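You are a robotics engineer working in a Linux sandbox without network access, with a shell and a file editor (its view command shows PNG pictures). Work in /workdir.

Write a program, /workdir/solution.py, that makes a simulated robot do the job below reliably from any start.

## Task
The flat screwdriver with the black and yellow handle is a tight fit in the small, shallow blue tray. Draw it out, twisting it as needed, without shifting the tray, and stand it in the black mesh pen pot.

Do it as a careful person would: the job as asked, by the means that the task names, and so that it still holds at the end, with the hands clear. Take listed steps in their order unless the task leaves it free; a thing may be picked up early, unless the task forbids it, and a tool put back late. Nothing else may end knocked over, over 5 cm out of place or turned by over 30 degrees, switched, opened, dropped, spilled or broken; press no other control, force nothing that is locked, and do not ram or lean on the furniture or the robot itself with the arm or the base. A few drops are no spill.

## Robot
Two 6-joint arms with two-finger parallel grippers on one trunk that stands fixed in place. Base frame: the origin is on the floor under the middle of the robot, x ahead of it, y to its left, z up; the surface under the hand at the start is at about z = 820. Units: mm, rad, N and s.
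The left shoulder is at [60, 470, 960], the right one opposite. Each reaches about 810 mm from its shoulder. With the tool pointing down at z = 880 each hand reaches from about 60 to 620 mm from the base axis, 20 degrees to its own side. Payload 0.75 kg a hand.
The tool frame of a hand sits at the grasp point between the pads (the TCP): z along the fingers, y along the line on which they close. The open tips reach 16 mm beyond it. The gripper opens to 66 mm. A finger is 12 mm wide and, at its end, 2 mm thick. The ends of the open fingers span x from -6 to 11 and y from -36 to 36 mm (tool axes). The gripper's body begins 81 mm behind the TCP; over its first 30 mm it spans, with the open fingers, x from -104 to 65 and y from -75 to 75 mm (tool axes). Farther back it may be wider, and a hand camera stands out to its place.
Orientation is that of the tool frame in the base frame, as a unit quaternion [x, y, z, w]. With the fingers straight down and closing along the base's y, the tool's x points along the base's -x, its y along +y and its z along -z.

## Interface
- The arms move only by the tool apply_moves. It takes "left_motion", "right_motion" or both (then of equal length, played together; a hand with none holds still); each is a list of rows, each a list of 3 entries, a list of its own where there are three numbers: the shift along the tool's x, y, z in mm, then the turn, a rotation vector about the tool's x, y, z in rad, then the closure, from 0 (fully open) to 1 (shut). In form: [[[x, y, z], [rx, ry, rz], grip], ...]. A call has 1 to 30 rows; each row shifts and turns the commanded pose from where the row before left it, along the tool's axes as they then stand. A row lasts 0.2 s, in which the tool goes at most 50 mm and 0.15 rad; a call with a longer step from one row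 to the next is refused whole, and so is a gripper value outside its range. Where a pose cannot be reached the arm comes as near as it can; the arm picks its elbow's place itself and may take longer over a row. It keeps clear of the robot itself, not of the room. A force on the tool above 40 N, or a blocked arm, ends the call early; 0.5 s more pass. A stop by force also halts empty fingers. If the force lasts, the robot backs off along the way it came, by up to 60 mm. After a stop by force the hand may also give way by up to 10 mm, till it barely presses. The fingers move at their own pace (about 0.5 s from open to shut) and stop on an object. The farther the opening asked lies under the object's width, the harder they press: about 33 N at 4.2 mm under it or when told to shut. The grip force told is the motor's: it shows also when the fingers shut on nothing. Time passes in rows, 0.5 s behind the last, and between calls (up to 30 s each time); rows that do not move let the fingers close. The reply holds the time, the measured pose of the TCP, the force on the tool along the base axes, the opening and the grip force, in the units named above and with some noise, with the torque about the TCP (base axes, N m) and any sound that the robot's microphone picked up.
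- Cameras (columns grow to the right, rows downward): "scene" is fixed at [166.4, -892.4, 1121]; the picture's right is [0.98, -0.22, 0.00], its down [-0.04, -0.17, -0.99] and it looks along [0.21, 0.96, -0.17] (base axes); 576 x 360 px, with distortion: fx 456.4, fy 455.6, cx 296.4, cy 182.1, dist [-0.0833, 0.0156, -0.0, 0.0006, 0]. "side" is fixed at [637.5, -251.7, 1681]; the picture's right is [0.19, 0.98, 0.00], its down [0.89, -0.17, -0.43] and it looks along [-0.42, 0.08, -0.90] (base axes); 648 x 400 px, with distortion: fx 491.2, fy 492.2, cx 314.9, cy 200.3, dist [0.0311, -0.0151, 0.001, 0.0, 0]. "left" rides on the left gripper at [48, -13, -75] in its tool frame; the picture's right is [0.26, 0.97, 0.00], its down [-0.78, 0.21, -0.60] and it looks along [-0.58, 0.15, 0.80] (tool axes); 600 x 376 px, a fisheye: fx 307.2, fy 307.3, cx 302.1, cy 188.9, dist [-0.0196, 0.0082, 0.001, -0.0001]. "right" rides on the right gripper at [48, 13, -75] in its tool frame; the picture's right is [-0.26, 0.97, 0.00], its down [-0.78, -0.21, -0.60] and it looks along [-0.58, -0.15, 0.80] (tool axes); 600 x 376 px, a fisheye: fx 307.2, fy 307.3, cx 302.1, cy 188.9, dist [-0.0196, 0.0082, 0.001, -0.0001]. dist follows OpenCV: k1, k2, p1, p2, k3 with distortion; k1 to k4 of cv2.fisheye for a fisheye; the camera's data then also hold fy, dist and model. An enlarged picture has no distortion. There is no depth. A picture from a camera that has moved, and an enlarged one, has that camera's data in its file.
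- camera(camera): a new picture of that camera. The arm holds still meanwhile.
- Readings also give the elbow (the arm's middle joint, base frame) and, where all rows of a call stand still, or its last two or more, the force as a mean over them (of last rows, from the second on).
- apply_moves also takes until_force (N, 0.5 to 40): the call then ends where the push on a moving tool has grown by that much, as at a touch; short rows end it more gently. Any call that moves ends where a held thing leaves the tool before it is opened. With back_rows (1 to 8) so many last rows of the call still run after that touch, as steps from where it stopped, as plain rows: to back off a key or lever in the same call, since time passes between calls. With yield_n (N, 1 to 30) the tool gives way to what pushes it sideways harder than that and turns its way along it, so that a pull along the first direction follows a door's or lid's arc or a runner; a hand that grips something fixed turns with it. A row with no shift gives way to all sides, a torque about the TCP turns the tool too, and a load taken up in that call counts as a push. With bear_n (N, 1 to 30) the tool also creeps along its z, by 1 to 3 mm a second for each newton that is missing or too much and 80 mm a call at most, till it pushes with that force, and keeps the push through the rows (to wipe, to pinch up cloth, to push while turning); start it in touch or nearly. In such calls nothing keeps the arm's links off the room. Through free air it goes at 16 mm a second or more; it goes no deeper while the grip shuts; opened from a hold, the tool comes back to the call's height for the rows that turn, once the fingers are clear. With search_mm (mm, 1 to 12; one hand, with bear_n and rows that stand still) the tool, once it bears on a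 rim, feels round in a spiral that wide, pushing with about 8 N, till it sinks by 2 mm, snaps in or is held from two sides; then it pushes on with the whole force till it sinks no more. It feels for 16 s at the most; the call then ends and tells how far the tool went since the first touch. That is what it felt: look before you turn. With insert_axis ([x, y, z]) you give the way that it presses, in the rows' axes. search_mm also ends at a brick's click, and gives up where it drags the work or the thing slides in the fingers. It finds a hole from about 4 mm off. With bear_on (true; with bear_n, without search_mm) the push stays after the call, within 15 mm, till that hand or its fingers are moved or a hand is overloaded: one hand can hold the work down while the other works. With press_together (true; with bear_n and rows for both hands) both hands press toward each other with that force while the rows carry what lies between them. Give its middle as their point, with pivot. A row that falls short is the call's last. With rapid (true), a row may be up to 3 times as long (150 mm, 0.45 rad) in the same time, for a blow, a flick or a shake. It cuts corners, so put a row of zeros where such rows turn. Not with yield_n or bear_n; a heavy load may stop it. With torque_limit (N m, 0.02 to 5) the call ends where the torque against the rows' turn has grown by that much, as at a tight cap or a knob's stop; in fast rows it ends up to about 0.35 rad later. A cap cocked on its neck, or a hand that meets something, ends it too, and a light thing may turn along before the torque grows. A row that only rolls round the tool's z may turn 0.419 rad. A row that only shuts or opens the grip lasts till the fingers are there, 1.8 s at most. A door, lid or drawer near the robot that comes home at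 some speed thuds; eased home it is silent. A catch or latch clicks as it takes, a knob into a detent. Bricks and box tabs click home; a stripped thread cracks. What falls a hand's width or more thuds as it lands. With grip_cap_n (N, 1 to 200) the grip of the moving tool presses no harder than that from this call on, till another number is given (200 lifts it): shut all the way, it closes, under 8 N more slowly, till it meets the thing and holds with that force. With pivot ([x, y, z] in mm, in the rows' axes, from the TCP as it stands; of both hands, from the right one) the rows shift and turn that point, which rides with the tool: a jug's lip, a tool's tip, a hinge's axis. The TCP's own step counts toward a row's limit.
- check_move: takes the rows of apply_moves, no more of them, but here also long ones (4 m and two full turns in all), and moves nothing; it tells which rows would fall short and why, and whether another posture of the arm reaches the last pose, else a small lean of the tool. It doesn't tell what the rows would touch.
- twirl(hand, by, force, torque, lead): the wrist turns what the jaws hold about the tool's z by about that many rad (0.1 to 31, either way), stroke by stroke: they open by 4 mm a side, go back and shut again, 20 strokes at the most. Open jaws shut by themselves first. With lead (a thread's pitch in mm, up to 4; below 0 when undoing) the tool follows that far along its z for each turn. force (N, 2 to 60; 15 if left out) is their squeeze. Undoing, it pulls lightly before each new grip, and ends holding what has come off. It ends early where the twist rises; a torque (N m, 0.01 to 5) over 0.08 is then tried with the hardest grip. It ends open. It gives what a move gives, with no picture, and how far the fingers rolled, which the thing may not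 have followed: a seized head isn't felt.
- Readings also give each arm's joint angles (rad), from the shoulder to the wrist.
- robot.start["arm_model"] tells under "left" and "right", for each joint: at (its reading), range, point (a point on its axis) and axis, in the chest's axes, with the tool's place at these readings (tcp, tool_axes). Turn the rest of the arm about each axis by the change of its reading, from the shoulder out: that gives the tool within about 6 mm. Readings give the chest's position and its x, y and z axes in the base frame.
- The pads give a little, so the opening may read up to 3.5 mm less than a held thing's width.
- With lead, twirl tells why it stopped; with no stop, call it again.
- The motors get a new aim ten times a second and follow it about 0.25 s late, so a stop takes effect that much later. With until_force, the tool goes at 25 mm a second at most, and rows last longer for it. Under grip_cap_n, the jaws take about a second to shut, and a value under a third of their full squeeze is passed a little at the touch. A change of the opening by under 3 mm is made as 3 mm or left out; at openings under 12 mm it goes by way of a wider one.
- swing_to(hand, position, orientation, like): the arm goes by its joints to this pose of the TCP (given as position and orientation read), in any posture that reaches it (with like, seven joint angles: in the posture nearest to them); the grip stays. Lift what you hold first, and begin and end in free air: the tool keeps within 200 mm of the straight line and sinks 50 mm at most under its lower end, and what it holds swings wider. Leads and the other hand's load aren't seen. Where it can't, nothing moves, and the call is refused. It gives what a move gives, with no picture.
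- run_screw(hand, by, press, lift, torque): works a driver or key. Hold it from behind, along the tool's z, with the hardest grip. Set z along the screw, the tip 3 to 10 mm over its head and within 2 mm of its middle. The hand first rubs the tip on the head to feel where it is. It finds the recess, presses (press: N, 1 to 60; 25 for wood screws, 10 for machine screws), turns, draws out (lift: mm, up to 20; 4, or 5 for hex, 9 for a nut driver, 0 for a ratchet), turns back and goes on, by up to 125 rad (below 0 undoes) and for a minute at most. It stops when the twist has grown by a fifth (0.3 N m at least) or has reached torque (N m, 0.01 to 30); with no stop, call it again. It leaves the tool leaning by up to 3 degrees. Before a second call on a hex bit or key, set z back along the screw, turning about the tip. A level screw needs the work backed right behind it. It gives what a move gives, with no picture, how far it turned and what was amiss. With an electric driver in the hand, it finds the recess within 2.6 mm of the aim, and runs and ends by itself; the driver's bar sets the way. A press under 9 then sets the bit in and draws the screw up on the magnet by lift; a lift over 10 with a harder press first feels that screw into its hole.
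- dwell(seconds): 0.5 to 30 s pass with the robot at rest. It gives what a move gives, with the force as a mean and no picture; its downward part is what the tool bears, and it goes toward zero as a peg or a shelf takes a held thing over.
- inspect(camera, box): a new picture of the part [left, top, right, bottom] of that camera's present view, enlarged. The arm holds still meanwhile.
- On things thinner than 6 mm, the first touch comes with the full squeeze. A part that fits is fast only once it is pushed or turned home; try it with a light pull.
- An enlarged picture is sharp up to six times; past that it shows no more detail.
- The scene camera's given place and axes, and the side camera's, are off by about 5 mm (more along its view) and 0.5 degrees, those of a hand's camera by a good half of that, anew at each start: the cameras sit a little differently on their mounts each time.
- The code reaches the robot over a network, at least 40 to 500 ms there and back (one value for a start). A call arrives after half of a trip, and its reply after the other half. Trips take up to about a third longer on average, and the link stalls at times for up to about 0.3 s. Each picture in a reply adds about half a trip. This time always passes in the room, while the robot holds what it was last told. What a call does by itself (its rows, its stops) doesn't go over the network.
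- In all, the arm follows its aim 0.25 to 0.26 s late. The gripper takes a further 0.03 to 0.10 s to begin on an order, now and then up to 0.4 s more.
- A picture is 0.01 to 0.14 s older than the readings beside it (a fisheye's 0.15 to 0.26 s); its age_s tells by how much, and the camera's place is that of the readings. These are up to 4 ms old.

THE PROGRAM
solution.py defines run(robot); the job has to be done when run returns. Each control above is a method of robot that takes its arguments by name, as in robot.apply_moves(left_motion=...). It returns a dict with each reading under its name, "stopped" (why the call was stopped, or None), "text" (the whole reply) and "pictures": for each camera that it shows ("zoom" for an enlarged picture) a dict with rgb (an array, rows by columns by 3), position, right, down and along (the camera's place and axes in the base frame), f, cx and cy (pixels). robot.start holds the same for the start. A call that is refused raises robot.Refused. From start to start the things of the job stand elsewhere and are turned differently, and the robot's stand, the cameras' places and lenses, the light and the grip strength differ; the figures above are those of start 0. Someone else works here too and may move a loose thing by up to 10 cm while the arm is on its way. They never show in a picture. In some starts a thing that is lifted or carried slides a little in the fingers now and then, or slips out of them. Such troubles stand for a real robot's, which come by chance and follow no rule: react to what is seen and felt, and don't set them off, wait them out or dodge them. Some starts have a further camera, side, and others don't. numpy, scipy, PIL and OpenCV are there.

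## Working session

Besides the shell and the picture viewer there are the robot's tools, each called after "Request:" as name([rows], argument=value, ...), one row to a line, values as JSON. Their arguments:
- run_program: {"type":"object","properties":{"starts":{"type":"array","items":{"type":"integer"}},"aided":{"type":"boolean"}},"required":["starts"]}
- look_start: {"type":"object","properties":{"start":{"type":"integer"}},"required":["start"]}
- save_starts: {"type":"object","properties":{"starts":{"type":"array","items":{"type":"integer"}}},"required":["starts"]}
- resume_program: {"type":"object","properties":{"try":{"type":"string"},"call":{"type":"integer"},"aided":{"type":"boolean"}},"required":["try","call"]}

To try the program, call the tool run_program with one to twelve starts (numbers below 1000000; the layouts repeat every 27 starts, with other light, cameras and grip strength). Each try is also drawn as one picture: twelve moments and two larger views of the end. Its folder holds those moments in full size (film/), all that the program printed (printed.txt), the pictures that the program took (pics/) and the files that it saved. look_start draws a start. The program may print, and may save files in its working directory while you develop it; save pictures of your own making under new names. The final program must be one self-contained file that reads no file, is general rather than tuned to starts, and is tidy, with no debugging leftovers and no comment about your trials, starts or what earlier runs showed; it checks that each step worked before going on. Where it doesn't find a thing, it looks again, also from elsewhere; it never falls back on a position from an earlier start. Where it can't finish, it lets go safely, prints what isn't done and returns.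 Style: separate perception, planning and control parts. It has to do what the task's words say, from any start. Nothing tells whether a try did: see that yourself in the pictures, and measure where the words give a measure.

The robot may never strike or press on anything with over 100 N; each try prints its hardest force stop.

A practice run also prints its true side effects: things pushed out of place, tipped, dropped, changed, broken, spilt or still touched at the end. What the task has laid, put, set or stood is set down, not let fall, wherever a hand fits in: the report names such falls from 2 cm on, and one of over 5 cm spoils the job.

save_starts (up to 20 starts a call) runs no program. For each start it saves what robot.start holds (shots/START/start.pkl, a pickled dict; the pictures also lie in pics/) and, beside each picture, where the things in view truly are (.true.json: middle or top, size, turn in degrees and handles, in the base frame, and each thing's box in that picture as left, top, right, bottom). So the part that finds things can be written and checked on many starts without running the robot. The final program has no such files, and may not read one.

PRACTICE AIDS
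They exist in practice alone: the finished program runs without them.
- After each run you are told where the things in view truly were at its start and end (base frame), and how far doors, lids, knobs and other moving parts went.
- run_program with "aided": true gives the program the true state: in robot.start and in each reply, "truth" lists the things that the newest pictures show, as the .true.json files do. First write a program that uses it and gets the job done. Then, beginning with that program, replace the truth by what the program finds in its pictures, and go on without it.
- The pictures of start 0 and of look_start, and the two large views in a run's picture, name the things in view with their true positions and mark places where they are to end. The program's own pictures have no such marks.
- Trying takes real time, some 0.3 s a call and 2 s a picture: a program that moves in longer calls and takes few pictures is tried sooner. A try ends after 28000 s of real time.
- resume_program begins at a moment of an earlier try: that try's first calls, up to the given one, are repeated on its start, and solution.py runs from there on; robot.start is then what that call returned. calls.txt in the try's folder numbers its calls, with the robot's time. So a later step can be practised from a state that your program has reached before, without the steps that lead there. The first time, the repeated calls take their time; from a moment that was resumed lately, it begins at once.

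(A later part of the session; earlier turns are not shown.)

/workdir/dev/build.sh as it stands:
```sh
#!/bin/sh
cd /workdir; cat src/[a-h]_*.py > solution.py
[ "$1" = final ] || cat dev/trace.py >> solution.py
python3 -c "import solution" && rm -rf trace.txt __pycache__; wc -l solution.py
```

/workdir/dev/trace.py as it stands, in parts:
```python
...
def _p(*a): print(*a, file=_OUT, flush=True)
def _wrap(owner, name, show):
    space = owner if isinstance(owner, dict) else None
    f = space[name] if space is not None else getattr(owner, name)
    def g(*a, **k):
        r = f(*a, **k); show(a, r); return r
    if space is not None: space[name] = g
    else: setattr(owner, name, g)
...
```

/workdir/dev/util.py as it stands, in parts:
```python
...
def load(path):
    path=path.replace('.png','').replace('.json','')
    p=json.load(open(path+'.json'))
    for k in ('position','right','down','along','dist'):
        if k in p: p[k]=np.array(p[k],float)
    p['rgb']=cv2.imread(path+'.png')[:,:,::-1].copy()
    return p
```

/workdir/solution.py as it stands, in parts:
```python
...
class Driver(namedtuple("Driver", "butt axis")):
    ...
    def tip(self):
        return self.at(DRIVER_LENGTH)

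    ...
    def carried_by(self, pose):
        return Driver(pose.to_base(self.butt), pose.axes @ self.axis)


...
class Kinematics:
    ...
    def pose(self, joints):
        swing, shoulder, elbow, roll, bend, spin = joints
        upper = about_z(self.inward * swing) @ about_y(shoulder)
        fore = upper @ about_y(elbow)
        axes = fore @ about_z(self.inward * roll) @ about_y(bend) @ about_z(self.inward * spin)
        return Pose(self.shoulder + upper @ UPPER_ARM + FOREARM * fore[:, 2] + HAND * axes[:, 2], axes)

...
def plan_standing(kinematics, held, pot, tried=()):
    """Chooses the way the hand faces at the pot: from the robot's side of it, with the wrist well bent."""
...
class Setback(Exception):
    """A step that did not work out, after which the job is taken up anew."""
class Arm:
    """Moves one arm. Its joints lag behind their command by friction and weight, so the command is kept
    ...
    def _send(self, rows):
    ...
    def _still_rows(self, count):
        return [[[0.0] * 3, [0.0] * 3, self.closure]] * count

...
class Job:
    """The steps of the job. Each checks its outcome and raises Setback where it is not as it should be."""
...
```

Request:
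run_program(starts=[32,38,39,48,49,56,59,65,66,67,68,71])

```text
start 32: the program ran to its end; ended at 164 s after 118 calls; force stops 0; side effects: none; picture: runs/014_start32/film.png
truly, at the start (base frame, mm): flat screwdriver middle [493.0, -117.0, 880.0], turned 35.0 degrees; desk pen pot top [419.0, 321.0, 824.0], turned -135.0 degrees; parts tray middle [500.0, -120.0, 845.0], turned 0.0 degrees; pen pot middle [419.0, 321.0, 869.0], turned -135.0 degrees; tape roll middle [610.0, 20.0, 844.0], turned 0.0 degrees; film roll middle [590.0, -380.0, 990.0], turned 0.0 degrees
truly, at the end (base frame, mm): flat screwdriver middle [447.0, 321.0, 921.0], turned 179.0 degrees; desk pen pot top [417.0, 321.0, 824.0], turned -135.0 degrees; parts tray middle [500.0, -119.0, 845.0], turned 0.0 degrees; pen pot middle [417.0, 321.0, 869.0], turned -135.0 degrees; film roll middle [590.0, -380.0, 990.0], turned 0.0 degrees
Done: the screwdriver stands in the pen pot.

start 38: the simulator could not run this start; take another

start 39: the program ran to its end; ended at 301 s after 192 calls; force stops 0; side effects: none; picture: runs/014_start39/film.png
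truly, at the start (base frame, mm): flat screwdriver middle [443.0, -217.0, 880.0], turned 35.0 degrees; desk pen pot top [503.0, 185.0, 824.0], turned -32.0 degrees; parts tray middle [450.0, -220.0, 845.0], turned 0.0 degrees; pen pot middle [503.0, 185.0, 869.0], turned -32.0 degrees; tape roll middle [560.0, -80.0, 844.0], turned 0.0 degrees; soap box middle [650.0, 300.0, 850.0], turned 80.0 degrees; film roll middle [540.0, -480.0, 990.0], turned 0.0 degrees; tea box middle [720.0, 100.0, 855.0], turned 70.0 degrees
truly, at the end (base frame, mm): flat screwdriver middle [531.0, 182.0, 922.0], turned 161.0 degrees; desk pen pot top [501.0, 186.0, 824.0], turned -32.0 degrees; parts tray middle [450.0, -221.0, 845.0], turned 0.0 degrees; film roll middle [540.0, -480.0, 990.0], turned 0.0 degrees; pen pot middle [501.0, 186.0, 869.0], turned -32.0 degrees
Trying again: the screwdriver is not where it was.
Done: the screwdriver stands in the pen pot.

start 48: the program ran to its end; ended at 247 s after 165 calls; force stops 0; side effects: none; picture: runs/014_start48/film.png
truly, at the start (base frame, mm): flat screwdriver middle [493.0, -217.0, 880.0], turned 35.0 degrees; desk pen pot top [407.0, 213.0, 824.0], turned -94.0 degrees; parts tray middle [500.0, -220.0, 845.0], turned 0.0 degrees; pen pot middle [407.0, 213.0, 869.0], turned -94.0 degrees; tape roll middle [610.0, -80.0, 844.0], turned 0.0 degrees; soap box middle [700.0, 300.0, 850.0], turned 80.0 degrees; film roll middle [590.0, -480.0, 990.0], turned 0.0 degrees
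truly, at the end (base frame, mm): flat screwdriver middle [435.0, 212.0, 922.0], turned -180.0 degrees; desk pen pot top [404.0, 213.0, 824.0], turned -93.0 degrees; parts tray middle [499.0, -219.0, 845.0], turned 0.0 degrees; pen pot middle [404.0, 213.0, 869.0], turned -93.0 degrees; film roll middle [590.0, -480.0, 990.0], turned 0.0 degrees
Trying again: the left arm was stopped: stopped in row 5 (left hand): the held thing left the tool; the commanded pose is now the measured one.
Done: the screwdriver stands in the pen pot.

start 49: the program ran to its end; ended at 189 s after 121 calls; force stops 0; side effects: none; picture: runs/014_start49/film.png
truly, at the start (base frame, mm): flat screwdriver middle [493.0, -217.0, 880.0], turned 35.0 degrees; desk pen pot top [520.0, 191.0, 824.0], turned -162.0 degrees; parts tray middle [500.0, -220.0, 845.0], turned 0.0 degrees; pen pot middle [520.0, 191.0, 869.0], turned -162.0 degrees; tape roll middle [610.0, -80.0, 844.0], turned 0.0 degrees; film roll middle [590.0, -480.0, 990.0], turned 0.0 degrees; soap box middle [700.0, 300.0, 850.0], turned 80.0 degrees
truly, at the end (base frame, mm): flat screwdriver middle [548.0, 185.0, 922.0], turned 174.0 degrees; desk pen pot top [517.0, 192.0, 824.0], turned -163.0 degrees; parts tray middle [498.0, -221.0, 845.0], turned 0.0 degrees; film roll middle [590.0, -480.0, 990.0], turned 0.0 degrees; pen pot middle [517.0, 192.0, 869.0], turned -163.0 degrees
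Done: the screwdriver stands in the pen pot.

start 56: the simulator could not run this start; take another

start 59: the simulator could not run this start; take another

start 65: the simulator could not run this start; take another

start 66: the program ran to its end; ended at 186 s after 124 calls; force stops 0; side effects: none; picture: runs/014_start66/film.png
truly, at the start (base frame, mm): flat screwdriver middle [443.0, -217.0, 880.0], turned 35.0 degrees; desk pen pot top [503.0, 185.0, 824.0], turned -32.0 degrees; parts tray middle [450.0, -220.0, 845.0], turned 0.0 degrees; pen pot middle [503.0, 185.0, 869.0], turned -32.0 degrees; tape roll middle [560.0, -80.0, 844.0], turned 0.0 degrees; soap box middle [650.0, 300.0, 850.0], turned 80.0 degrees; tea box middle [720.0, 100.0, 855.0], turned 70.0 degrees
truly, at the end (base frame, mm): flat screwdriver middle [532.0, 182.0, 922.0], turned 159.0 degrees; desk pen pot top [502.0, 186.0, 824.0], turned -33.0 degrees; parts tray middle [450.0, -220.0, 845.0], turned 0.0 degrees; film roll middle [540.0, -480.0, 990.0], turned 0.0 degrees; pen pot middle [502.0, 186.0, 869.0], turned -33.0 degrees
Done: the screwdriver stands in the pen pot.

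start 67: the program ran to its end; ended at 208 s after 118 calls; force stops 0; side effects: none; picture: runs/014_start67/film.png
truly, at the start (base frame, mm): flat screwdriver middle [443.0, -217.0, 880.0], turned 35.0 degrees; desk pen pot top [465.0, 112.0, 824.0], turned -103.0 degrees; parts tray middle [450.0, -220.0, 845.0], turned 0.0 degrees; pen pot middle [465.0, 112.0, 869.0], turned -103.0 degrees; tape roll middle [560.0, -80.0, 844.0], turned 0.0 degrees; film roll middle [540.0, -480.0, 990.0], turned 0.0 degrees
truly, at the end (base frame, mm): flat screwdriver middle [493.0, 114.0, 921.0], turned 180.0 degrees; desk pen pot top [463.0, 112.0, 824.0], turned -104.0 degrees; parts tray middle [450.0, -220.0, 845.0], turned 0.0 degrees; film roll middle [540.0, -480.0, 990.0], turned 0.0 degrees; pen pot middle [463.0, 112.0, 869.0], turned -104.0 degrees
Done: the screwdriver stands in the pen pot.

start 68: the program ran to its end; ended at 191 s after 147 calls; force stops 0; side effects: none; picture: runs/014_start68/film.png
truly, at the start (base frame, mm): flat screwdriver middle [443.0, -167.0, 880.0], turned 35.0 degrees; desk pen pot top [526.0, 134.0, 824.0], turned 120.0 degrees; parts tray middle [450.0, -170.0, 845.0], turned 0.0 degrees; pen pot middle [526.0, 134.0, 869.0], turned 120.0 degrees; tape roll middle [560.0, -30.0, 844.0], turned 0.0 degrees; film roll middle [540.0, -430.0, 990.0], turned 0.0 degrees; tea box middle [720.0, 150.0, 855.0], turned 70.0 degrees; soap box middle [650.0, 350.0, 850.0], turned 80.0 degrees
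truly, at the end (base frame, mm): flat screwdriver middle [554.0, 136.0, 922.0], turned -166.0 degrees; desk pen pot top [524.0, 133.0, 824.0], turned 119.0 degrees; parts tray middle [450.0, -170.0, 845.0], turned 0.0 degrees; film roll middle [540.0, -430.0, 990.0], turned 0.0 degrees
Done: the screwdriver stands in the pen pot.

start 71: the program ran to its end; ended at 174 s after 122 calls; force stops 0; side effects: none; picture: runs/014_start71/film.png
truly, at the start (base frame, mm): flat screwdriver middle [543.0, -167.0, 880.0], turned 35.0 degrees; desk pen pot top [542.0, 60.0, 824.0], turned -87.0 degrees; parts tray middle [550.0, -170.0, 845.0], turned 0.0 degrees; pen pot middle [542.0, 60.0, 869.0], turned -87.0 degrees; tape roll middle [660.0, -30.0, 844.0], turned 0.0 degrees; film roll middle [640.0, -430.0, 990.0], turned 0.0 degrees
truly, at the end (base frame, mm): flat screwdriver middle [569.0, 48.0, 922.0], turned 152.0 degrees; desk pen pot top [541.0, 61.0, 824.0], turned -87.0 degrees; parts tray middle [549.0, -170.0, 845.0], turned 0.0 degrees
Done: the screwdriver stands in the pen pot.
```

```bash
cd /workdir; for n in 39 48 68; do echo "##### $n"; grep -v "  look\|travel\|glide\|  held" runs/014_start$n/trace.txt | cut -c1-130 | awk '/lay_down/{p=1} p' | head -62; done
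```

```text
##### 39
== lay_down ['right', (np.float64(0.16), Driver(butt=array([261.,   0., 836.]), axis=array([0.9, 0.4, 0. ])))]
  fit (array([303.6,  24.8, 984.2]), array([22.8,  0.4])) 0.78
  fit (array([308.2,  15.8, 898.5]), array([22.4,  0.1])) 0.79
  touch True [0.6 2.3 2.4]
== let_go ['right']
== pick ['', '']
  fit (array([302. ,  34.5, 843.3]), array([25.7, -8.7])) 0.87
  fit (array([302. ,  34.9, 844.9]), array([24.9, -9.6])) 0.87
  fit (array([359.5,  81.2, 761.9]), array([25.1, 13.2])) 0.0
  find_driver None 0.0
!! pick the screwdriver is not where it was
!! deliver the screwdriver is not where it was
== recover []
== survey []
  find_driver None 0.0
  find_driver None 0.0
== follow_hint ['']
  find_driver None 0.0
  find_driver None 0.0
  find_driver (array([278.4, -60.3, 842.9]), array([-160. ,    2.9])) 0.69
  find_driver (array([273.6, -43.7, 846.5]), array([23. , -4.8])) 0.81
  find_pot [487.5 194.5 820. ]
  find_tray [ 456. -200.  820.]
== pick ['', '']
  fit (array([269.4, -47.7, 844. ]), array([20.9, -8.7])) 0.88
  fit (array([269.2, -48.3, 845.2]), array([20.7, -8.7])) 0.87
  fit (array([273.9, -49.6, 841.9]), array([20.4, -7.8])) 0.87
  fit (array([278.1, -49.6, 839.4]), array([20.6, -7. ])) 0.85
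  fit (array([279.6, -50.5, 838.7]), array([20.7, -6.3])) 0.83
  fit (array([280.2, -49.7, 838.4]), array([20. , -5.8])) 0.83
== draw_out ['right', '']
  fit (array([275. , -48.1, 865.2]), array([20.5, -6.1])) 0.84
  along False 0.42
  fit (array([273.8, -47.1, 989.9]), array([20.8, -6.2])) 0.83
== deliver ['right']
== survey_table []
  find_pot [487.3 196.  820. ]
  find_tray [ 452. -220.  820.]
== lay_down ['right', (0.18, Driver(butt=array([241.,   0., 836.]), axis=array([ 0.9, -0.4,  0. ])))]
  fit (array([291.1, -19.6, 989.4]), array([-22.8,   0.1])) 0.81
  fit (array([285.2, -21.2, 897. ]), array([-23. ,  -0.3])) 0.82
  touch True [ 2.2 -0.3  0.5]
== let_go ['right']
== pick ['', '']
  fit (array([290.6,  -6. , 838.9]), array([-19.2,  -9.2])) 0.88
  fit (array([290. ,  -8.1, 838.8]), array([-20. ,  -9.5])) 0.89
  fit (array([293.5, -11. , 839.7]), array([-19.6,  -9.3])) 0.88
  fit (array([294.9, -13.5, 841. ]), array([-19.3, -10. ])) 0.88
  fit (array([297.3, -14.9, 840.1]), array([-19.1,  -9.5])) 0.86
  fit (array([298. , -16.2, 840.3]), array([-19.1,  -9.7])) 0.86
== draw_out ['left', '']
  fit (array([295.7, -19.6, 874. ]), array([-19.5,  -8.7])) 0.85
  along False 0.23
  fit (array([292.3, -11.8, 987. ]), array([-19.7,  -8.4])) 0.82
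== deliver ['left']
== stand ['left', (np.float64(0.49), np.float64(0.0300519427455469))]
== scan_for_pot ['left', '']
  fit (array([ 501.7,  228.7, 1140.7]), array([-163.1,  -87.2])) 0.86
  fit_pot [504.8 194.6 820. ] 0.82
== enter_pot ['left', '']
  fit (array([ 515.4,  194.2, 1107.5]), array([-161. ,  -87.1])) 0.86
  fit_pot [506.2 194.8 820. ] 0.78
##### 48
== lay_down ['right', (np.float64(0.01), Driver(butt=array([393.,  20., 836.]), axis=array([1. , 0.2, 0. ])))]
  fit (array([420.9,  -1. , 987.1]), array([12. , -0.2])) 0.69
  fit (array([420.9,  -1.2, 987.3]), array([11.7, -0.1])) 0.69
  fit (array([421.6,  -1.1, 986.3]), array([12.1,  0.3])) 0.69
  fit (array([420.1,   1.2, 986.1]), array([15.2, -2.2])) 0.55
  fit (array([419.8,   1.4, 986.4]), array([15.3, -2.1])) 0.54
  fit (array([420.4,   1.4, 984.8]), array([15.6, -2.9])) 0.52
  fit (array([421.1,  -1.2, 987. ]), array([11.9,  0.3])) 0.69
  fit (array([ 417.5,    2.1, 1000.4]), array([15. ,  9.5])) 0.0
  fit (array([421.5,  -1.1, 986.4]), array([12. ,  0.4])) 0.7
  fit (array([434.3,  23.3, 897.2]), array([11.7, -0.3])) 0.69
  fit (array([433.7,  23.7, 897.7]), array([12. , -0.7])) 0.66
  fit (array([434.4,  24.1, 896.4]), array([12.6, -1.2])) 0.63
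  fit (array([433. ,  26. , 896.3]), array([15. , -3.3])) 0.54
  fit (array([432.6,  26.1, 896.9]), array([15.2, -2.6])) 0.55
  fit (array([432.9,  26.7, 893.8]), array([16.2, -5.5])) 0.43
  fit (array([434.2,  23.3, 897.4]), array([11.6, -0.1])) 0.69
  fit (array([430.4,  26.6, 910.9]), array([14.3,  9.1])) 0.06
  fit (array([434.6,  23.3, 896.7]), array([11.9,  0. ])) 0.69
  touch True [-0.4  2.5  1.3]
== let_go ['right']
== pick ['', '']
  fit (array([439.7,  25.1, 846. ]), array([10.7, -4.3])) 0.88
  fit (array([440.9,  26.4, 845.8]), array([10.6, -5.1])) 0.88
  fit (array([439.5,  26.9, 843.6]), array([10.7, -5.3])) 0.88
  fit (array([440.7,  27.6, 840.2]), array([10.7, -5.1])) 0.88
  fit (array([440.7,  27.9, 838.3]), array([10.7, -4.2])) 0.82
  fit (array([440.5,  26.4, 838.5]), array([11.3, -4.7])) 0.81
== draw_out ['left', '']
  fit (array([441.4,  26.3, 873.2]), array([10.8, -4. ])) 0.82
  along False 0.25
!! draw_out the left arm was stopped: stopped in row 5 (left hand): the held thing left the tool; the commanded pose is now the me
!! pick the left arm was stopped: stopped in row 5 (left hand): the held thing left the tool; the commanded pose is now the measur
!! deliver the left arm was stopped: stopped in row 5 (left hand): the held thing left the tool; the commanded pose is now the mea
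== recover []
== survey []
  find_driver None 0.0
  find_driver None 0.0
== follow_hint ['']
  find_driver None 0.0
  find_driver None 0.0
  find_driver (array([431.8,  31.1, 835.8]), array([-169.9,    4.9])) 0.79
  find_driver None 0.0
  find_driver (array([420.2,  14.5, 838.3]), array([14.1, -8.2])) 0.83
  find_pot [408. 212. 820.]
  find_tray [ 492. -224.  820.]
== pick ['', '']
  fit (array([428.2,  24.9, 846.7]), array([ 9.5, -5.2])) 0.88
  fit (array([428.5,  26.2, 847.1]), array([ 9.1, -5.1])) 0.88
  fit (array([427.2,  26.8, 843.6]), array([ 8.8, -5.1])) 0.88
  fit (array([429.2,  27.8, 839.4]), array([ 8.5, -4.1])) 0.85
  fit (array([428.6,  27.8, 838.1]), array([ 8.5, -3.2])) 0.78
  fit (array([428.5,  29. , 838.3]), array([ 7.9, -3.7])) 0.77
== draw_out ['left', '']
  fit (array([430.7,  29.6, 867.9]), array([ 6.9, -3.1])) 0.78
  along False 0.26
  fit (array([419.1,  46.3, 991.2]), array([ 7.6, -3.2])) 0.76
== deliver ['left']
== stand ['left', (np.float64(0.46), np.float64(-0.03782354793773712))]
== scan_for_pot ['left', '']
  fit (array([ 407. ,  242.6, 1142.3]), array([-44.5, -88. ])) 0.83
  fit_pot [412.8 210.4 820. ] 0.8
##### 68
== lay_down ['right', (np.float64(0.14), Driver(butt=array([241., -20., 836.]), axis=array([1. , 0.2, 0. ])))]
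  fit (array([289.6,  -8.4, 989.8]), array([11.6,  0.7])) 0.75
  fit (array([291.7, -12.2, 896.4]), array([10.7,  0.5])) 0.75
  touch True [ 1.9 -0.8 -1.5]
== let_go ['right']
== pick ['', '']
  fit (array([274.8,  -9.8, 843.3]), array([ 8.6, -9.5])) 0.89
  fit (array([275.1, -10.9, 845.3]), array([ 8. , -9.7])) 0.88
  fit (array([279.1,  -8.2, 842.9]), array([ 8.6, -9.1])) 0.87
  fit (array([282.2,  -6.5, 841.4]), array([ 8.8, -8.9])) 0.87
  fit (array([284.9,  -5. , 840.2]), array([ 8.7, -8.1])) 0.85
  fit (array([284.7,  -5.5, 840.2]), array([ 8.9, -7.9])) 0.85
== draw_out ['left', '']
  fit (array([287.1,  -5.4, 871.9]), array([ 8.8, -7.7])) 0.84
  along False 0.3
  fit (array([283.7,   0. , 991. ]), array([ 8.6, -7.9])) 0.82
== deliver ['left']
== stand ['left', (np.float64(0.33), np.float64(0.048217652023042956))]
== scan_for_pot ['left', '']
  fit (array([ 527.8,  152. , 1138.4]), array([179.8, -87.3])) 0.85
  fit_pot [518.4 137.4 820. ] 0.78
== enter_pot ['left', '']
  fit (array([ 530.5,  138.1, 1101.1]), array([-173.2,  -86.1])) 0.85
  fit_pot [519.  135.5 820. ] 0.7
  fit (array([ 544. ,  136.7, 1049.5]), array([-173.2,  -81.9])) 0.86
  fit_pot [518.9 136.7 820. ] 0.76
  fit (array([ 555.8,  139.2, 1002.6]), array([177.9, -77.5])) 0.85
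  fit_pot [520.8 136.9 820. ] 0.82
  touch True [ 0.8  1.6 -2.5]
== confirm []
  in_pot (array([539.1, 112.7, 977.9]), array([135.1, -70. ])) 0.78
```

View /workdir/runs/014_start39/film.png

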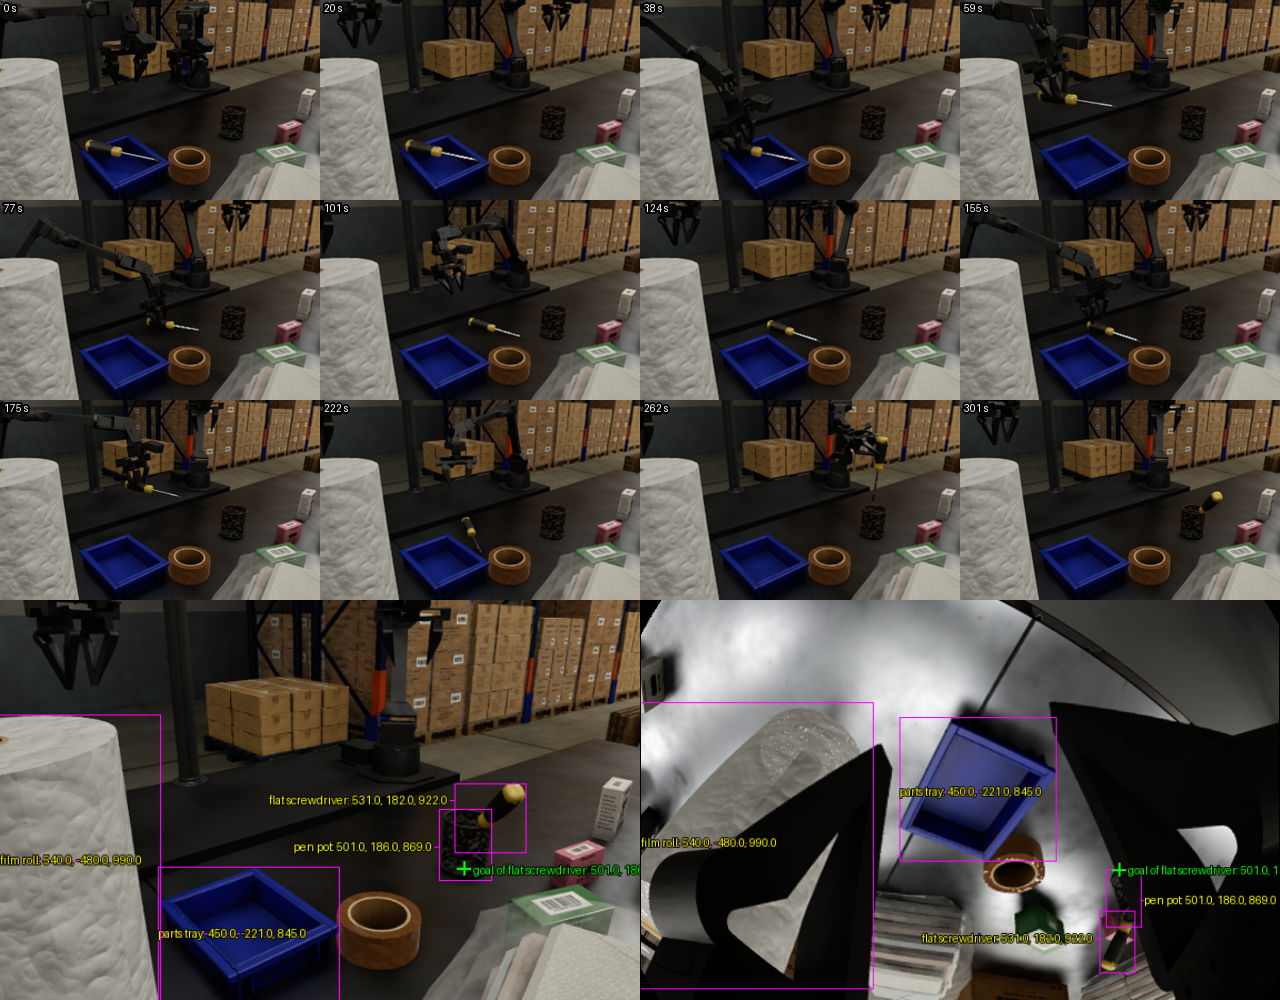

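```bash
cd /workdir; cat >> dev/trace.py <<'EOF'
_wrap(_G, "find_table_edge", lambda a, r: _p("  edge", r))
EOF
cat > dev/faultA.py <<'EOF'
_n = {"along": 0, "stand": 0}
_along0 = tray_came_along
def tray_came_along(a, b):
    _n["along"] += 1
    return _along0(a, b) or _n["along"] == 1
_deliver0 = Job.deliver
def _deliver(self, arm):
    if _n["stand"] == 0 and plan_standing(arm.kinematics, arm.held, self.pot).comfort > 0.1:
        _n["stand"] = 1
        k = int(abs(self.robot.start["left_position"][0]) * 10) % 3
        shift = [np.array([-70., 85, 0]), np.array([-110., 0, 0]), np.array([-60., -200, 0]) * np.sign(self.pot[1])][k]
        _p("FAULT pot shift", shift); self.pot = self.pot + shift
    return _deliver0(self, arm)
Job.deliver = _deliver
EOF
dev/build.sh; cat dev/faultA.py >> solution.py
```

```text
1237 solution.py
```

Request:
run_program(starts=[0,10,15,16,19,25])

```text
start 0: the program ran to its end; ended at 221 s after 132 calls; force stops 0; side effects: none; picture: runs/015_start0/film.png
truly, at the start (base frame, mm): flat screwdriver middle [443.0, -217.0, 880.0], turned 35.0 degrees; desk pen pot top [380.0, -60.0, 824.0], turned 89.0 degrees; parts tray middle [450.0, -220.0, 845.0], turned 0.0 degrees; pen pot middle [380.0, -60.0, 869.0], turned 89.0 degrees; film roll middle [540.0, -480.0, 990.0], turned 0.0 degrees; tape roll middle [560.0, -80.0, 844.0], turned 0.0 degrees
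truly, at the end (base frame, mm): flat screwdriver middle [401.0, -78.0, 922.0], turned 137.0 degrees; parts tray middle [450.0, -221.0, 845.0], turned 1.0 degrees; film roll middle [540.0, -480.0, 990.0], turned 0.0 degrees; pen pot middle [378.0, -59.0, 869.0], turned 90.0 degrees
Done: the screwdriver stands in the pen pot.

start 10: the program ran to its end; ended at 133 s after 95 calls; force stops 0; side effects: none; picture: runs/015_start10/film.png
truly, at the start (base frame, mm): flat screwdriver middle [493.0, -217.0, 880.0], turned 35.0 degrees; desk pen pot top [456.0, -46.0, 824.0], turned -104.0 degrees; parts tray middle [500.0, -220.0, 845.0], turned 0.0 degrees; pen pot middle [456.0, -46.0, 869.0], turned -104.0 degrees; film roll middle [590.0, -480.0, 990.0], turned 0.0 degrees; tape roll middle [610.0, -80.0, 844.0], turned 0.0 degrees
truly, at the end (base frame, mm): flat screwdriver middle [483.0, -46.0, 922.0], turned 179.0 degrees; desk pen pot top [454.0, -45.0, 824.0], turned -104.0 degrees; parts tray middle [500.0, -220.0, 845.0], turned 0.0 degrees; film roll middle [590.0, -480.0, 990.0], turned 0.0 degrees
Done: the screwdriver stands in the pen pot.

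start 15: the program ran to its end; ended at 120 s after 93 calls; force stops 0; side effects: none; picture: runs/015_start15/film.png
truly, at the start (base frame, mm): flat screwdriver middle [493.0, -167.0, 880.0], turned 35.0 degrees; desk pen pot top [425.0, -11.0, 824.0], turned -39.0 degrees; parts tray middle [500.0, -170.0, 845.0], turned 0.0 degrees; pen pot middle [425.0, -11.0, 869.0], turned -39.0 degrees; tape roll middle [610.0, -30.0, 844.0], turned 0.0 degrees; film roll middle [590.0, -430.0, 990.0], turned 0.0 degrees
truly, at the end (base frame, mm): flat screwdriver middle [452.0, -11.0, 922.0], turned -178.0 degrees; desk pen pot top [422.0, -11.0, 824.0], turned -40.0 degrees; parts tray middle [499.0, -170.0, 845.0], turned 0.0 degrees; film roll middle [590.0, -430.0, 990.0], turned 0.0 degrees
Done: the screwdriver stands in the pen pot.

start 16: the program ran to its end; ended at 105 s after 69 calls; force stops 0; side effects: none; picture: runs/015_start16/film.png
truly, at the start (base frame, mm): flat screwdriver middle [443.0, -167.0, 880.0], turned 35.0 degrees; desk pen pot top [275.0, 107.0, 824.0], turned -42.0 degrees; parts tray middle [450.0, -170.0, 845.0], turned 0.0 degrees; pen pot middle [275.0, 107.0, 869.0], turned -42.0 degrees; film roll middle [540.0, -429.0, 990.0], turned -1.0 degrees; tape roll middle [560.0, -30.0, 844.0], turned 0.0 degrees; soap box middle [650.0, 350.0, 850.0], turned 80.0 degrees; tea box middle [720.0, 150.0, 855.0], turned 70.0 degrees
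truly, at the end (base frame, mm): flat screwdriver middle [295.0, 126.0, 922.0], turned -147.0 degrees; desk pen pot top [273.0, 105.0, 824.0], turned -41.0 degrees; parts tray middle [450.0, -170.0, 845.0], turned 0.0 degrees; film roll middle [540.0, -429.0, 990.0], turned -1.0 degrees; pen pot middle [273.0, 105.0, 869.0], turned -41.0 degrees
Done: the screwdriver stands in the pen pot.

start 19: the program ran to its end; ended at 117 s after 81 calls; force stops 0; side effects: none; picture: runs/015_start19/film.png
truly, at the start (base frame, mm): flat screwdriver middle [543.0, -217.0, 880.0], turned 35.0 degrees; desk pen pot top [484.0, 43.0, 824.0], turned -159.0 degrees; parts tray middle [550.0, -220.0, 845.0], turned 0.0 degrees; pen pot middle [484.0, 43.0, 869.0], turned -159.0 degrees; tape roll middle [660.0, -80.0, 844.0], turned 0.0 degrees; film roll middle [640.0, -480.0, 990.0], turned 0.0 degrees
truly, at the end (base frame, mm): flat screwdriver middle [510.0, 55.0, 922.0], turned -145.0 degrees; desk pen pot top [483.0, 42.0, 824.0], turned -159.0 degrees; parts tray middle [550.0, -219.0, 845.0], turned 0.0 degrees
Done: the screwdriver stands in the pen pot.

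start 25: the program ran to its end; ended at 121 s after 84 calls; force stops 0; side effects: none; picture: runs/015_start25/film.png
truly, at the start (base frame, mm): flat screwdriver middle [443.0, -167.0, 880.0], turned 35.0 degrees; desk pen pot top [350.0, 80.0, 824.0], turned -69.0 degrees; parts tray middle [450.0, -170.0, 845.0], turned 0.0 degrees; pen pot middle [350.0, 80.0, 869.0], turned -69.0 degrees; tape roll middle [560.0, -30.0, 844.0], turned 0.0 degrees; film roll middle [540.0, -430.0, 990.0], turned 0.0 degrees; tea box middle [720.0, 150.0, 855.0], turned 70.0 degrees; soap box middle [650.0, 350.0, 850.0], turned 80.0 degrees
truly, at the end (base frame, mm): flat screwdriver middle [368.0, 101.0, 922.0], turned -144.0 degrees; desk pen pot top [348.0, 79.0, 824.0], turned -69.0 degrees; parts tray middle [450.0, -170.0, 845.0], turned 0.0 degrees; film roll middle [540.0, -430.0, 990.0], turned 0.0 degrees; pen pot middle [348.0, 79.0, 869.0], turned -69.0 degrees
Done: the screwdriver stands in the pen pot.
```

```bash
cd /workdir; for n in 0 10 15 16 19 25; do echo "##### $n"; grep "==\|!!\|FAULT\|fit_pot\|edge\|find_pot\|along\|in_pot" runs/015_start$n/trace.txt | cut -c1-70 | tr '\n' ';' ; echo; done; grep -A14 "== draw_out" runs/015_start0/trace.txt | cut -c1-170 | head -16
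```

```text
##### 0
== survey [];  find_pot [379.3 -53.4 820. ];  edge 192.0;== pick ['', ''];== draw_out ['right', ''];  along False 0.69;  along False 0.73;FAULT pot shift [ 60. 200.  -0.];== deliver ['right'];== survey_table [];  find_pot [381. -48. 820.];== lay_down ['right', (np.float64(0.14), Driver(butt=array([257.,  60.;== let_go ['right'];== pick ['', ''];== draw_out ['left', ''];  along False 0.0;== deliver ['left'];== stand ['left', (np.float64(0.3), np.float64(-0.5160781560878354))];== scan_for_pot ['left', ''];  fit_pot [375.  -50.1 820. ] 0.83;== enter_pot ['left', ''];  fit_pot [376.6 -49.4 820. ] 0.8;  fit_pot [378.9 -50.2 820. ] 0.8;  fit_pot [381.4 -51.  820. ] 0.76;== confirm [];  in_pot (array([ 407.5, -122.4,  983.1]), array([127.4, -56.4])) 0.86;
##### 10
== survey [];  find_pot [450.7 -34.1 820. ];  edge 236.0;== pick ['', ''];== draw_out ['right', ''];  along False 0.72;  along False 0.66;FAULT pot shift [-110.    0.    0.];== deliver ['right'];== stand ['right', (np.float64(0.32), np.float64(-0.001572694124093998;== scan_for_pot ['right', ''];  fit_pot [444.  -46.8 820. ] 0.22;  fit_pot [447.  -43.9 820. ] 0.25;  fit_pot [285.4 -12.2 820. ] 0.24;  fit_pot [271.3  -6.7 820. ] 0.18;  fit_pot [330.5 -83.5 820. ] 0.16;  fit_pot [ 327.8 -158.   820. ] 0.2;  fit_pot [448.6 -46.9 820. ] 0.74;== enter_pot ['right', ''];  fit_pot [451.2 -45.6 820. ] 0.79;  fit_pot [452.8 -44.5 820. ] 0.8;  fit_pot [452.7 -43.6 820. ] 0.76;== confirm [];  in_pot (array([500.5, -47.8, 981.4]), array([156. , -62.9])) 0.81;
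##### 15
== survey [];  find_pot [423.  -17.7 820. ];  edge 244.0;== pick ['', ''];== draw_out ['right', ''];  along False 0.74;  along False 0.71;FAULT pot shift [-110.    0.    0.];== deliver ['right'];== stand ['right', (np.float64(0.3), np.float64(-0.03917528092499256));== scan_for_pot ['right', ''];  fit_pot [360.4 -73.1 820. ] 0.2;  fit_pot [ 358.  -145.2  820. ] 0.23;  fit_pot [370.9   2.9 820. ] 0.2;  fit_pot [279.4   0.6 820. ] 0.23;  fit_pot [280.9 -72.3 820. ] 0.25;  fit_pot [ 287.1 -146.1  820. ] 0.23;  fit_pot [438.7 -30.9 820. ] 0.76;== enter_pot ['right', ''];  fit_pot [432.9 -25.5 820. ] 0.77;  fit_pot [433.3 -25.8 820. ] 0.7;  fit_pot [434.4 -25.8 820. ] 0.78;  fit_pot [435.5 -26.1 820. ] 0.77;== confirm [];  in_pot (array([462. , -49.9, 959.5]), array([154.3, -61.6])) 0.83;
##### 16
== survey [];  find_pot [278.1 100.5 820. ];  edge 196.0;== pick ['', ''];== draw_out ['right', ''];  along False 0.67;  along False 0.67;FAULT pot shift [-110.    0.    0.];== deliver ['right'];== stand ['right', (np.float64(0.32), np.float64(0.6832857595846622))];== scan_for_pot ['right', ''];  fit_pot [206.6  65.5 820. ] 0.28;  fit_pot [264.5 109.6 820. ] 0.74;== enter_pot ['right', ''];  fit_pot [267.4 111.2 820. ] 0.67;  fit_pot [266.8 110.8 820. ] 0.8;  fit_pot [265.5 111.3 820. ] 0.79;== confirm [];  in_pot None 0.0;  in_pot (array([315.8, 150.2, 981.9]), array([-137.1,  -54.1])) 0.87;
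##### 19
== survey [];  find_pot [494.9  37.  820. ];  edge 300.0;== pick ['', ''];== draw_out ['right', ''];  along False 0.62;  along False 0.62;FAULT pot shift [-110.    0.    0.];== deliver ['right'];== stand ['right', (np.float64(0.31), np.float64(0.5007464749386785))];== scan_for_pot ['right', ''];  fit_pot [447.2   6.5 820. ] 0.22;  fit_pot [480.1  52.7 820. ] 0.57;== enter_pot ['right', ''];  fit_pot [482.6  53.4 820. ] 0.77;  fit_pot [481.8  53.9 820. ] 0.77;  fit_pot [479.4  53.2 820. ] 0.75;== confirm [];  in_pot (array([549.6,  86.6, 974.2]), array([-150. ,  -72.5])) 0.81;
##### 25
== survey [];  find_pot [352.   73.4 820. ];  edge 192.0;== pick ['', ''];== draw_out ['right', ''];  along False 0.67;  along False 0.74;FAULT pot shift [-70.  85.   0.];== deliver ['right'];== stand ['right', (np.float64(0.17), np.float64(1.0310787301696762))];== scan_for_pot ['right', ''];  fit_pot [344.8  85.  820. ] 0.24;  fit_pot [347.4  85.3 820. ] 0.86;== deliver ['right'];== stand ['right', (np.float64(0.24), np.float64(0.693047005636966))];== scan_for_pot ['right', ''];  fit_pot [341.6  82.5 820. ] 0.82;== enter_pot ['right', ''];  fit_pot [342.4  83.  820. ] 0.74;  fit_pot [342.7  83.  820. ] 0.71;  fit_pot [343.2  84.1 820. ] 0.77;== confirm [];  in_pot None 0.0;  in_pot (array([365.4, 127.5, 975.4]), array([-135. ,  -53.6])) 0.87;
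== draw_out ['right', '']
  glide r [ 400.1 -247.9  913.9] err [-0.6 -1.5 -1.7] tool [ 1.8 -0.8  1.3] rot [0.1 0.8 0.4] lag [ -3.4  -2.7 -13.6]
  look 9 r [ 1.  -0.  -4.9] [ 47.3  12.8 -74.6]
  fit (array([ 397.6, -251. ,  908.8]), array([38.9, -5.3])) 0.86
  held s 52.3 [1.4 0.2 3.9] [ 0.  19.9] open 31.3
  along False 0.69
  glide r [ 400.1 -247.9  883.9] err [-1.3  2.9  1. ] tool [-1.1  3.1 -0.8] rot [-0.5 -0.6  0.3] lag [1.1 1.5 4. ]
  glide r [ 400.1 -247.9  887.9] err [ 1.7 -3.1  0.9] tool [ 0.2 -3.3 -1.6] rot [ 0.3 -0.2  0.2] lag [-2.9 -0.7 -0.2]
  glide r [ 400.1 -247.9  913.9] err [-0.4 -0.2 -2.6] tool [ 1.1 -0.4  2.4] rot [-0.   0.5  0.2] lag [ -3.3  -2.5 -14.2]
  look 10 r [ 1.  -0.  -4.9] [ 47.7  13.  -74.5]
  fit (array([ 397.4, -248.5,  908.1]), array([39. , -5.6])) 0.88
  held s 52.4 [1.5 0.5 3.9] [ 0.  20.6] open 31.3
  along False 0.73
  look 11 r [ 1.  -0.  -4.9] [ 47.6  12.6 -74.6]
  fit (array([ 395.7, -247.9, 1030.2]), array([39.5, -5.6])) 0.87
--
```

```bash
cd /workdir; cat > dev/faultB.py <<'EOF'
_n = {"done": 0}
_follow0 = Arm.follow
def _drop(arm, why):
    _n["done"] = 1; _p("FAULT drop", why, arm.pose.position)
    arm.closure = 0.2; arm._send(arm._still_rows(3)); arm.closure = 1.0
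    raise Setback("injected drop")
def _follow(self, path):
    k = int(abs(self.robot.start["left_position"][0]) * 10) % 4
    if self.held is not None and not _n["done"]:
        d = self.held.carried_by(self.pose)
        if k in (0, 3) and self.pose.position[2] > 900 and self.pose.position[2] < 950:
            _follow0(self, path[:1 if k == 0 else 4]); _drop(self, "tray")
        if k == 1 and len(path) > 15:
            _follow0(self, path[:int(len(path) * 0.55)]); _drop(self, "carry")
        if k == 2 and d.axis[2] < -0.9 and d.tip[2] < 900:
            _drop(self, "pot")
    _follow0(self, path)
Arm.follow = _follow
EOF
dev/build.sh; cat dev/faultB.py >> solution.py; python3 - <<'EOF'
import pickle,glob
for d in sorted(glob.glob('/workdir/shots/*'),key=lambda s:int(s.split('/')[-1])):
    S=pickle.load(open(d+'/start.pkl','rb')); print(d.split('/')[-1],int(abs(S['left_position'][0])*10)%4,end=' | ')
EOF
```

```text
1237 solution.py
0 0 | 1 1 | 2 0 | 4 3 | 5 1 | 6 0 | 7 3 | 9 2 | 10 1 | 11 1 | 12 3 | 13 1 | 14 0 | 15 1 | 16 0 | 17 2 | 19 2 | 21 1 | 22 0 | 23 0 | 24 2 | 25 1 | 26 3 | 100 0 | 101 1 | 102 0 | 103 3 | 104 2 | 105 3 | 106 2 | 107 0 | 108 1 | 109 3 | 112 2 | 113 2 | 114 0 | 115 0 | 117 1 | 118 2 | 119 2 | 120 2 | 121 2 | 
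```

```bash
cd /workdir && ls && ls dev src && cat dev/build.sh && cat dev/faultB.py && wc -l src/*.py solution.py
```

```text
dev
pics
runs
shots
solution.py
src
start0
dev:
build.sh
cal_finger.py
cal_handle.py
cam.py
data.py
ed.py
exp_base.py
faultA.py
faultB.py
fits.py
hcal.pkl
inhand.py
m1.png
m2.png
montage.py
noside.py
show.py
src_v1
t.out
t.py
t2.py
t3.py
t4.py
t5.py
t6.py
t_driver.py
trace.py
traycal.py
util.py

src:
a_common.py
b_view.py
c_driver.py
d_pot.py
e_table.py
f_plan.py
g_control.py
h_job.py
#!/bin/sh
cd /workdir; cat src/[a-h]_*.py > solution.py
[ "$1" = final ] || cat dev/trace.py >> solution.py
python3 -c "import solution" && rm -rf trace.txt __pycache__; wc -l solution.py
_n = {"done": 0}
_follow0 = Arm.follow
def _drop(arm, why):
    _n["done"] = 1; _p("FAULT drop", why, arm.pose.position)
    arm.closure = 0.2; arm._send(arm._still_rows(3)); arm.closure = 1.0
    raise Setback("injected drop")
def _follow(self, path):
    k = int(abs(self.robot.start["left_position"][0]) * 10) % 4
    if self.held is not None and not _n["done"]:
        d = self.held.carried_by(self.pose)
        if k in (0, 3) and self.pose.position[2] > 900 and self.pose.position[2] < 950:
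            _follow0(self, path[:1 if k == 0 else 4]); _drop(self, "tray")
        if k == 1 and len(path) > 15:
            _follow0(self, path[:int(len(path) * 0.55)]); _drop(self, "carry")
        if k == 2 and d.axis[2] < -0.9 and d.tip[2] < 900:
            _drop(self, "pot")
    _follow0(self, path)
Arm.follow = _follow
   112 src/a_common.py
   138 src/b_view.py
   140 src/c_driver.py
    72 src/d_pot.py
    68 src/e_table.py
   232 src/f_plan.py
   162 src/g_control.py
   276 src/h_job.py
  1255 solution.py
  2455 total
```

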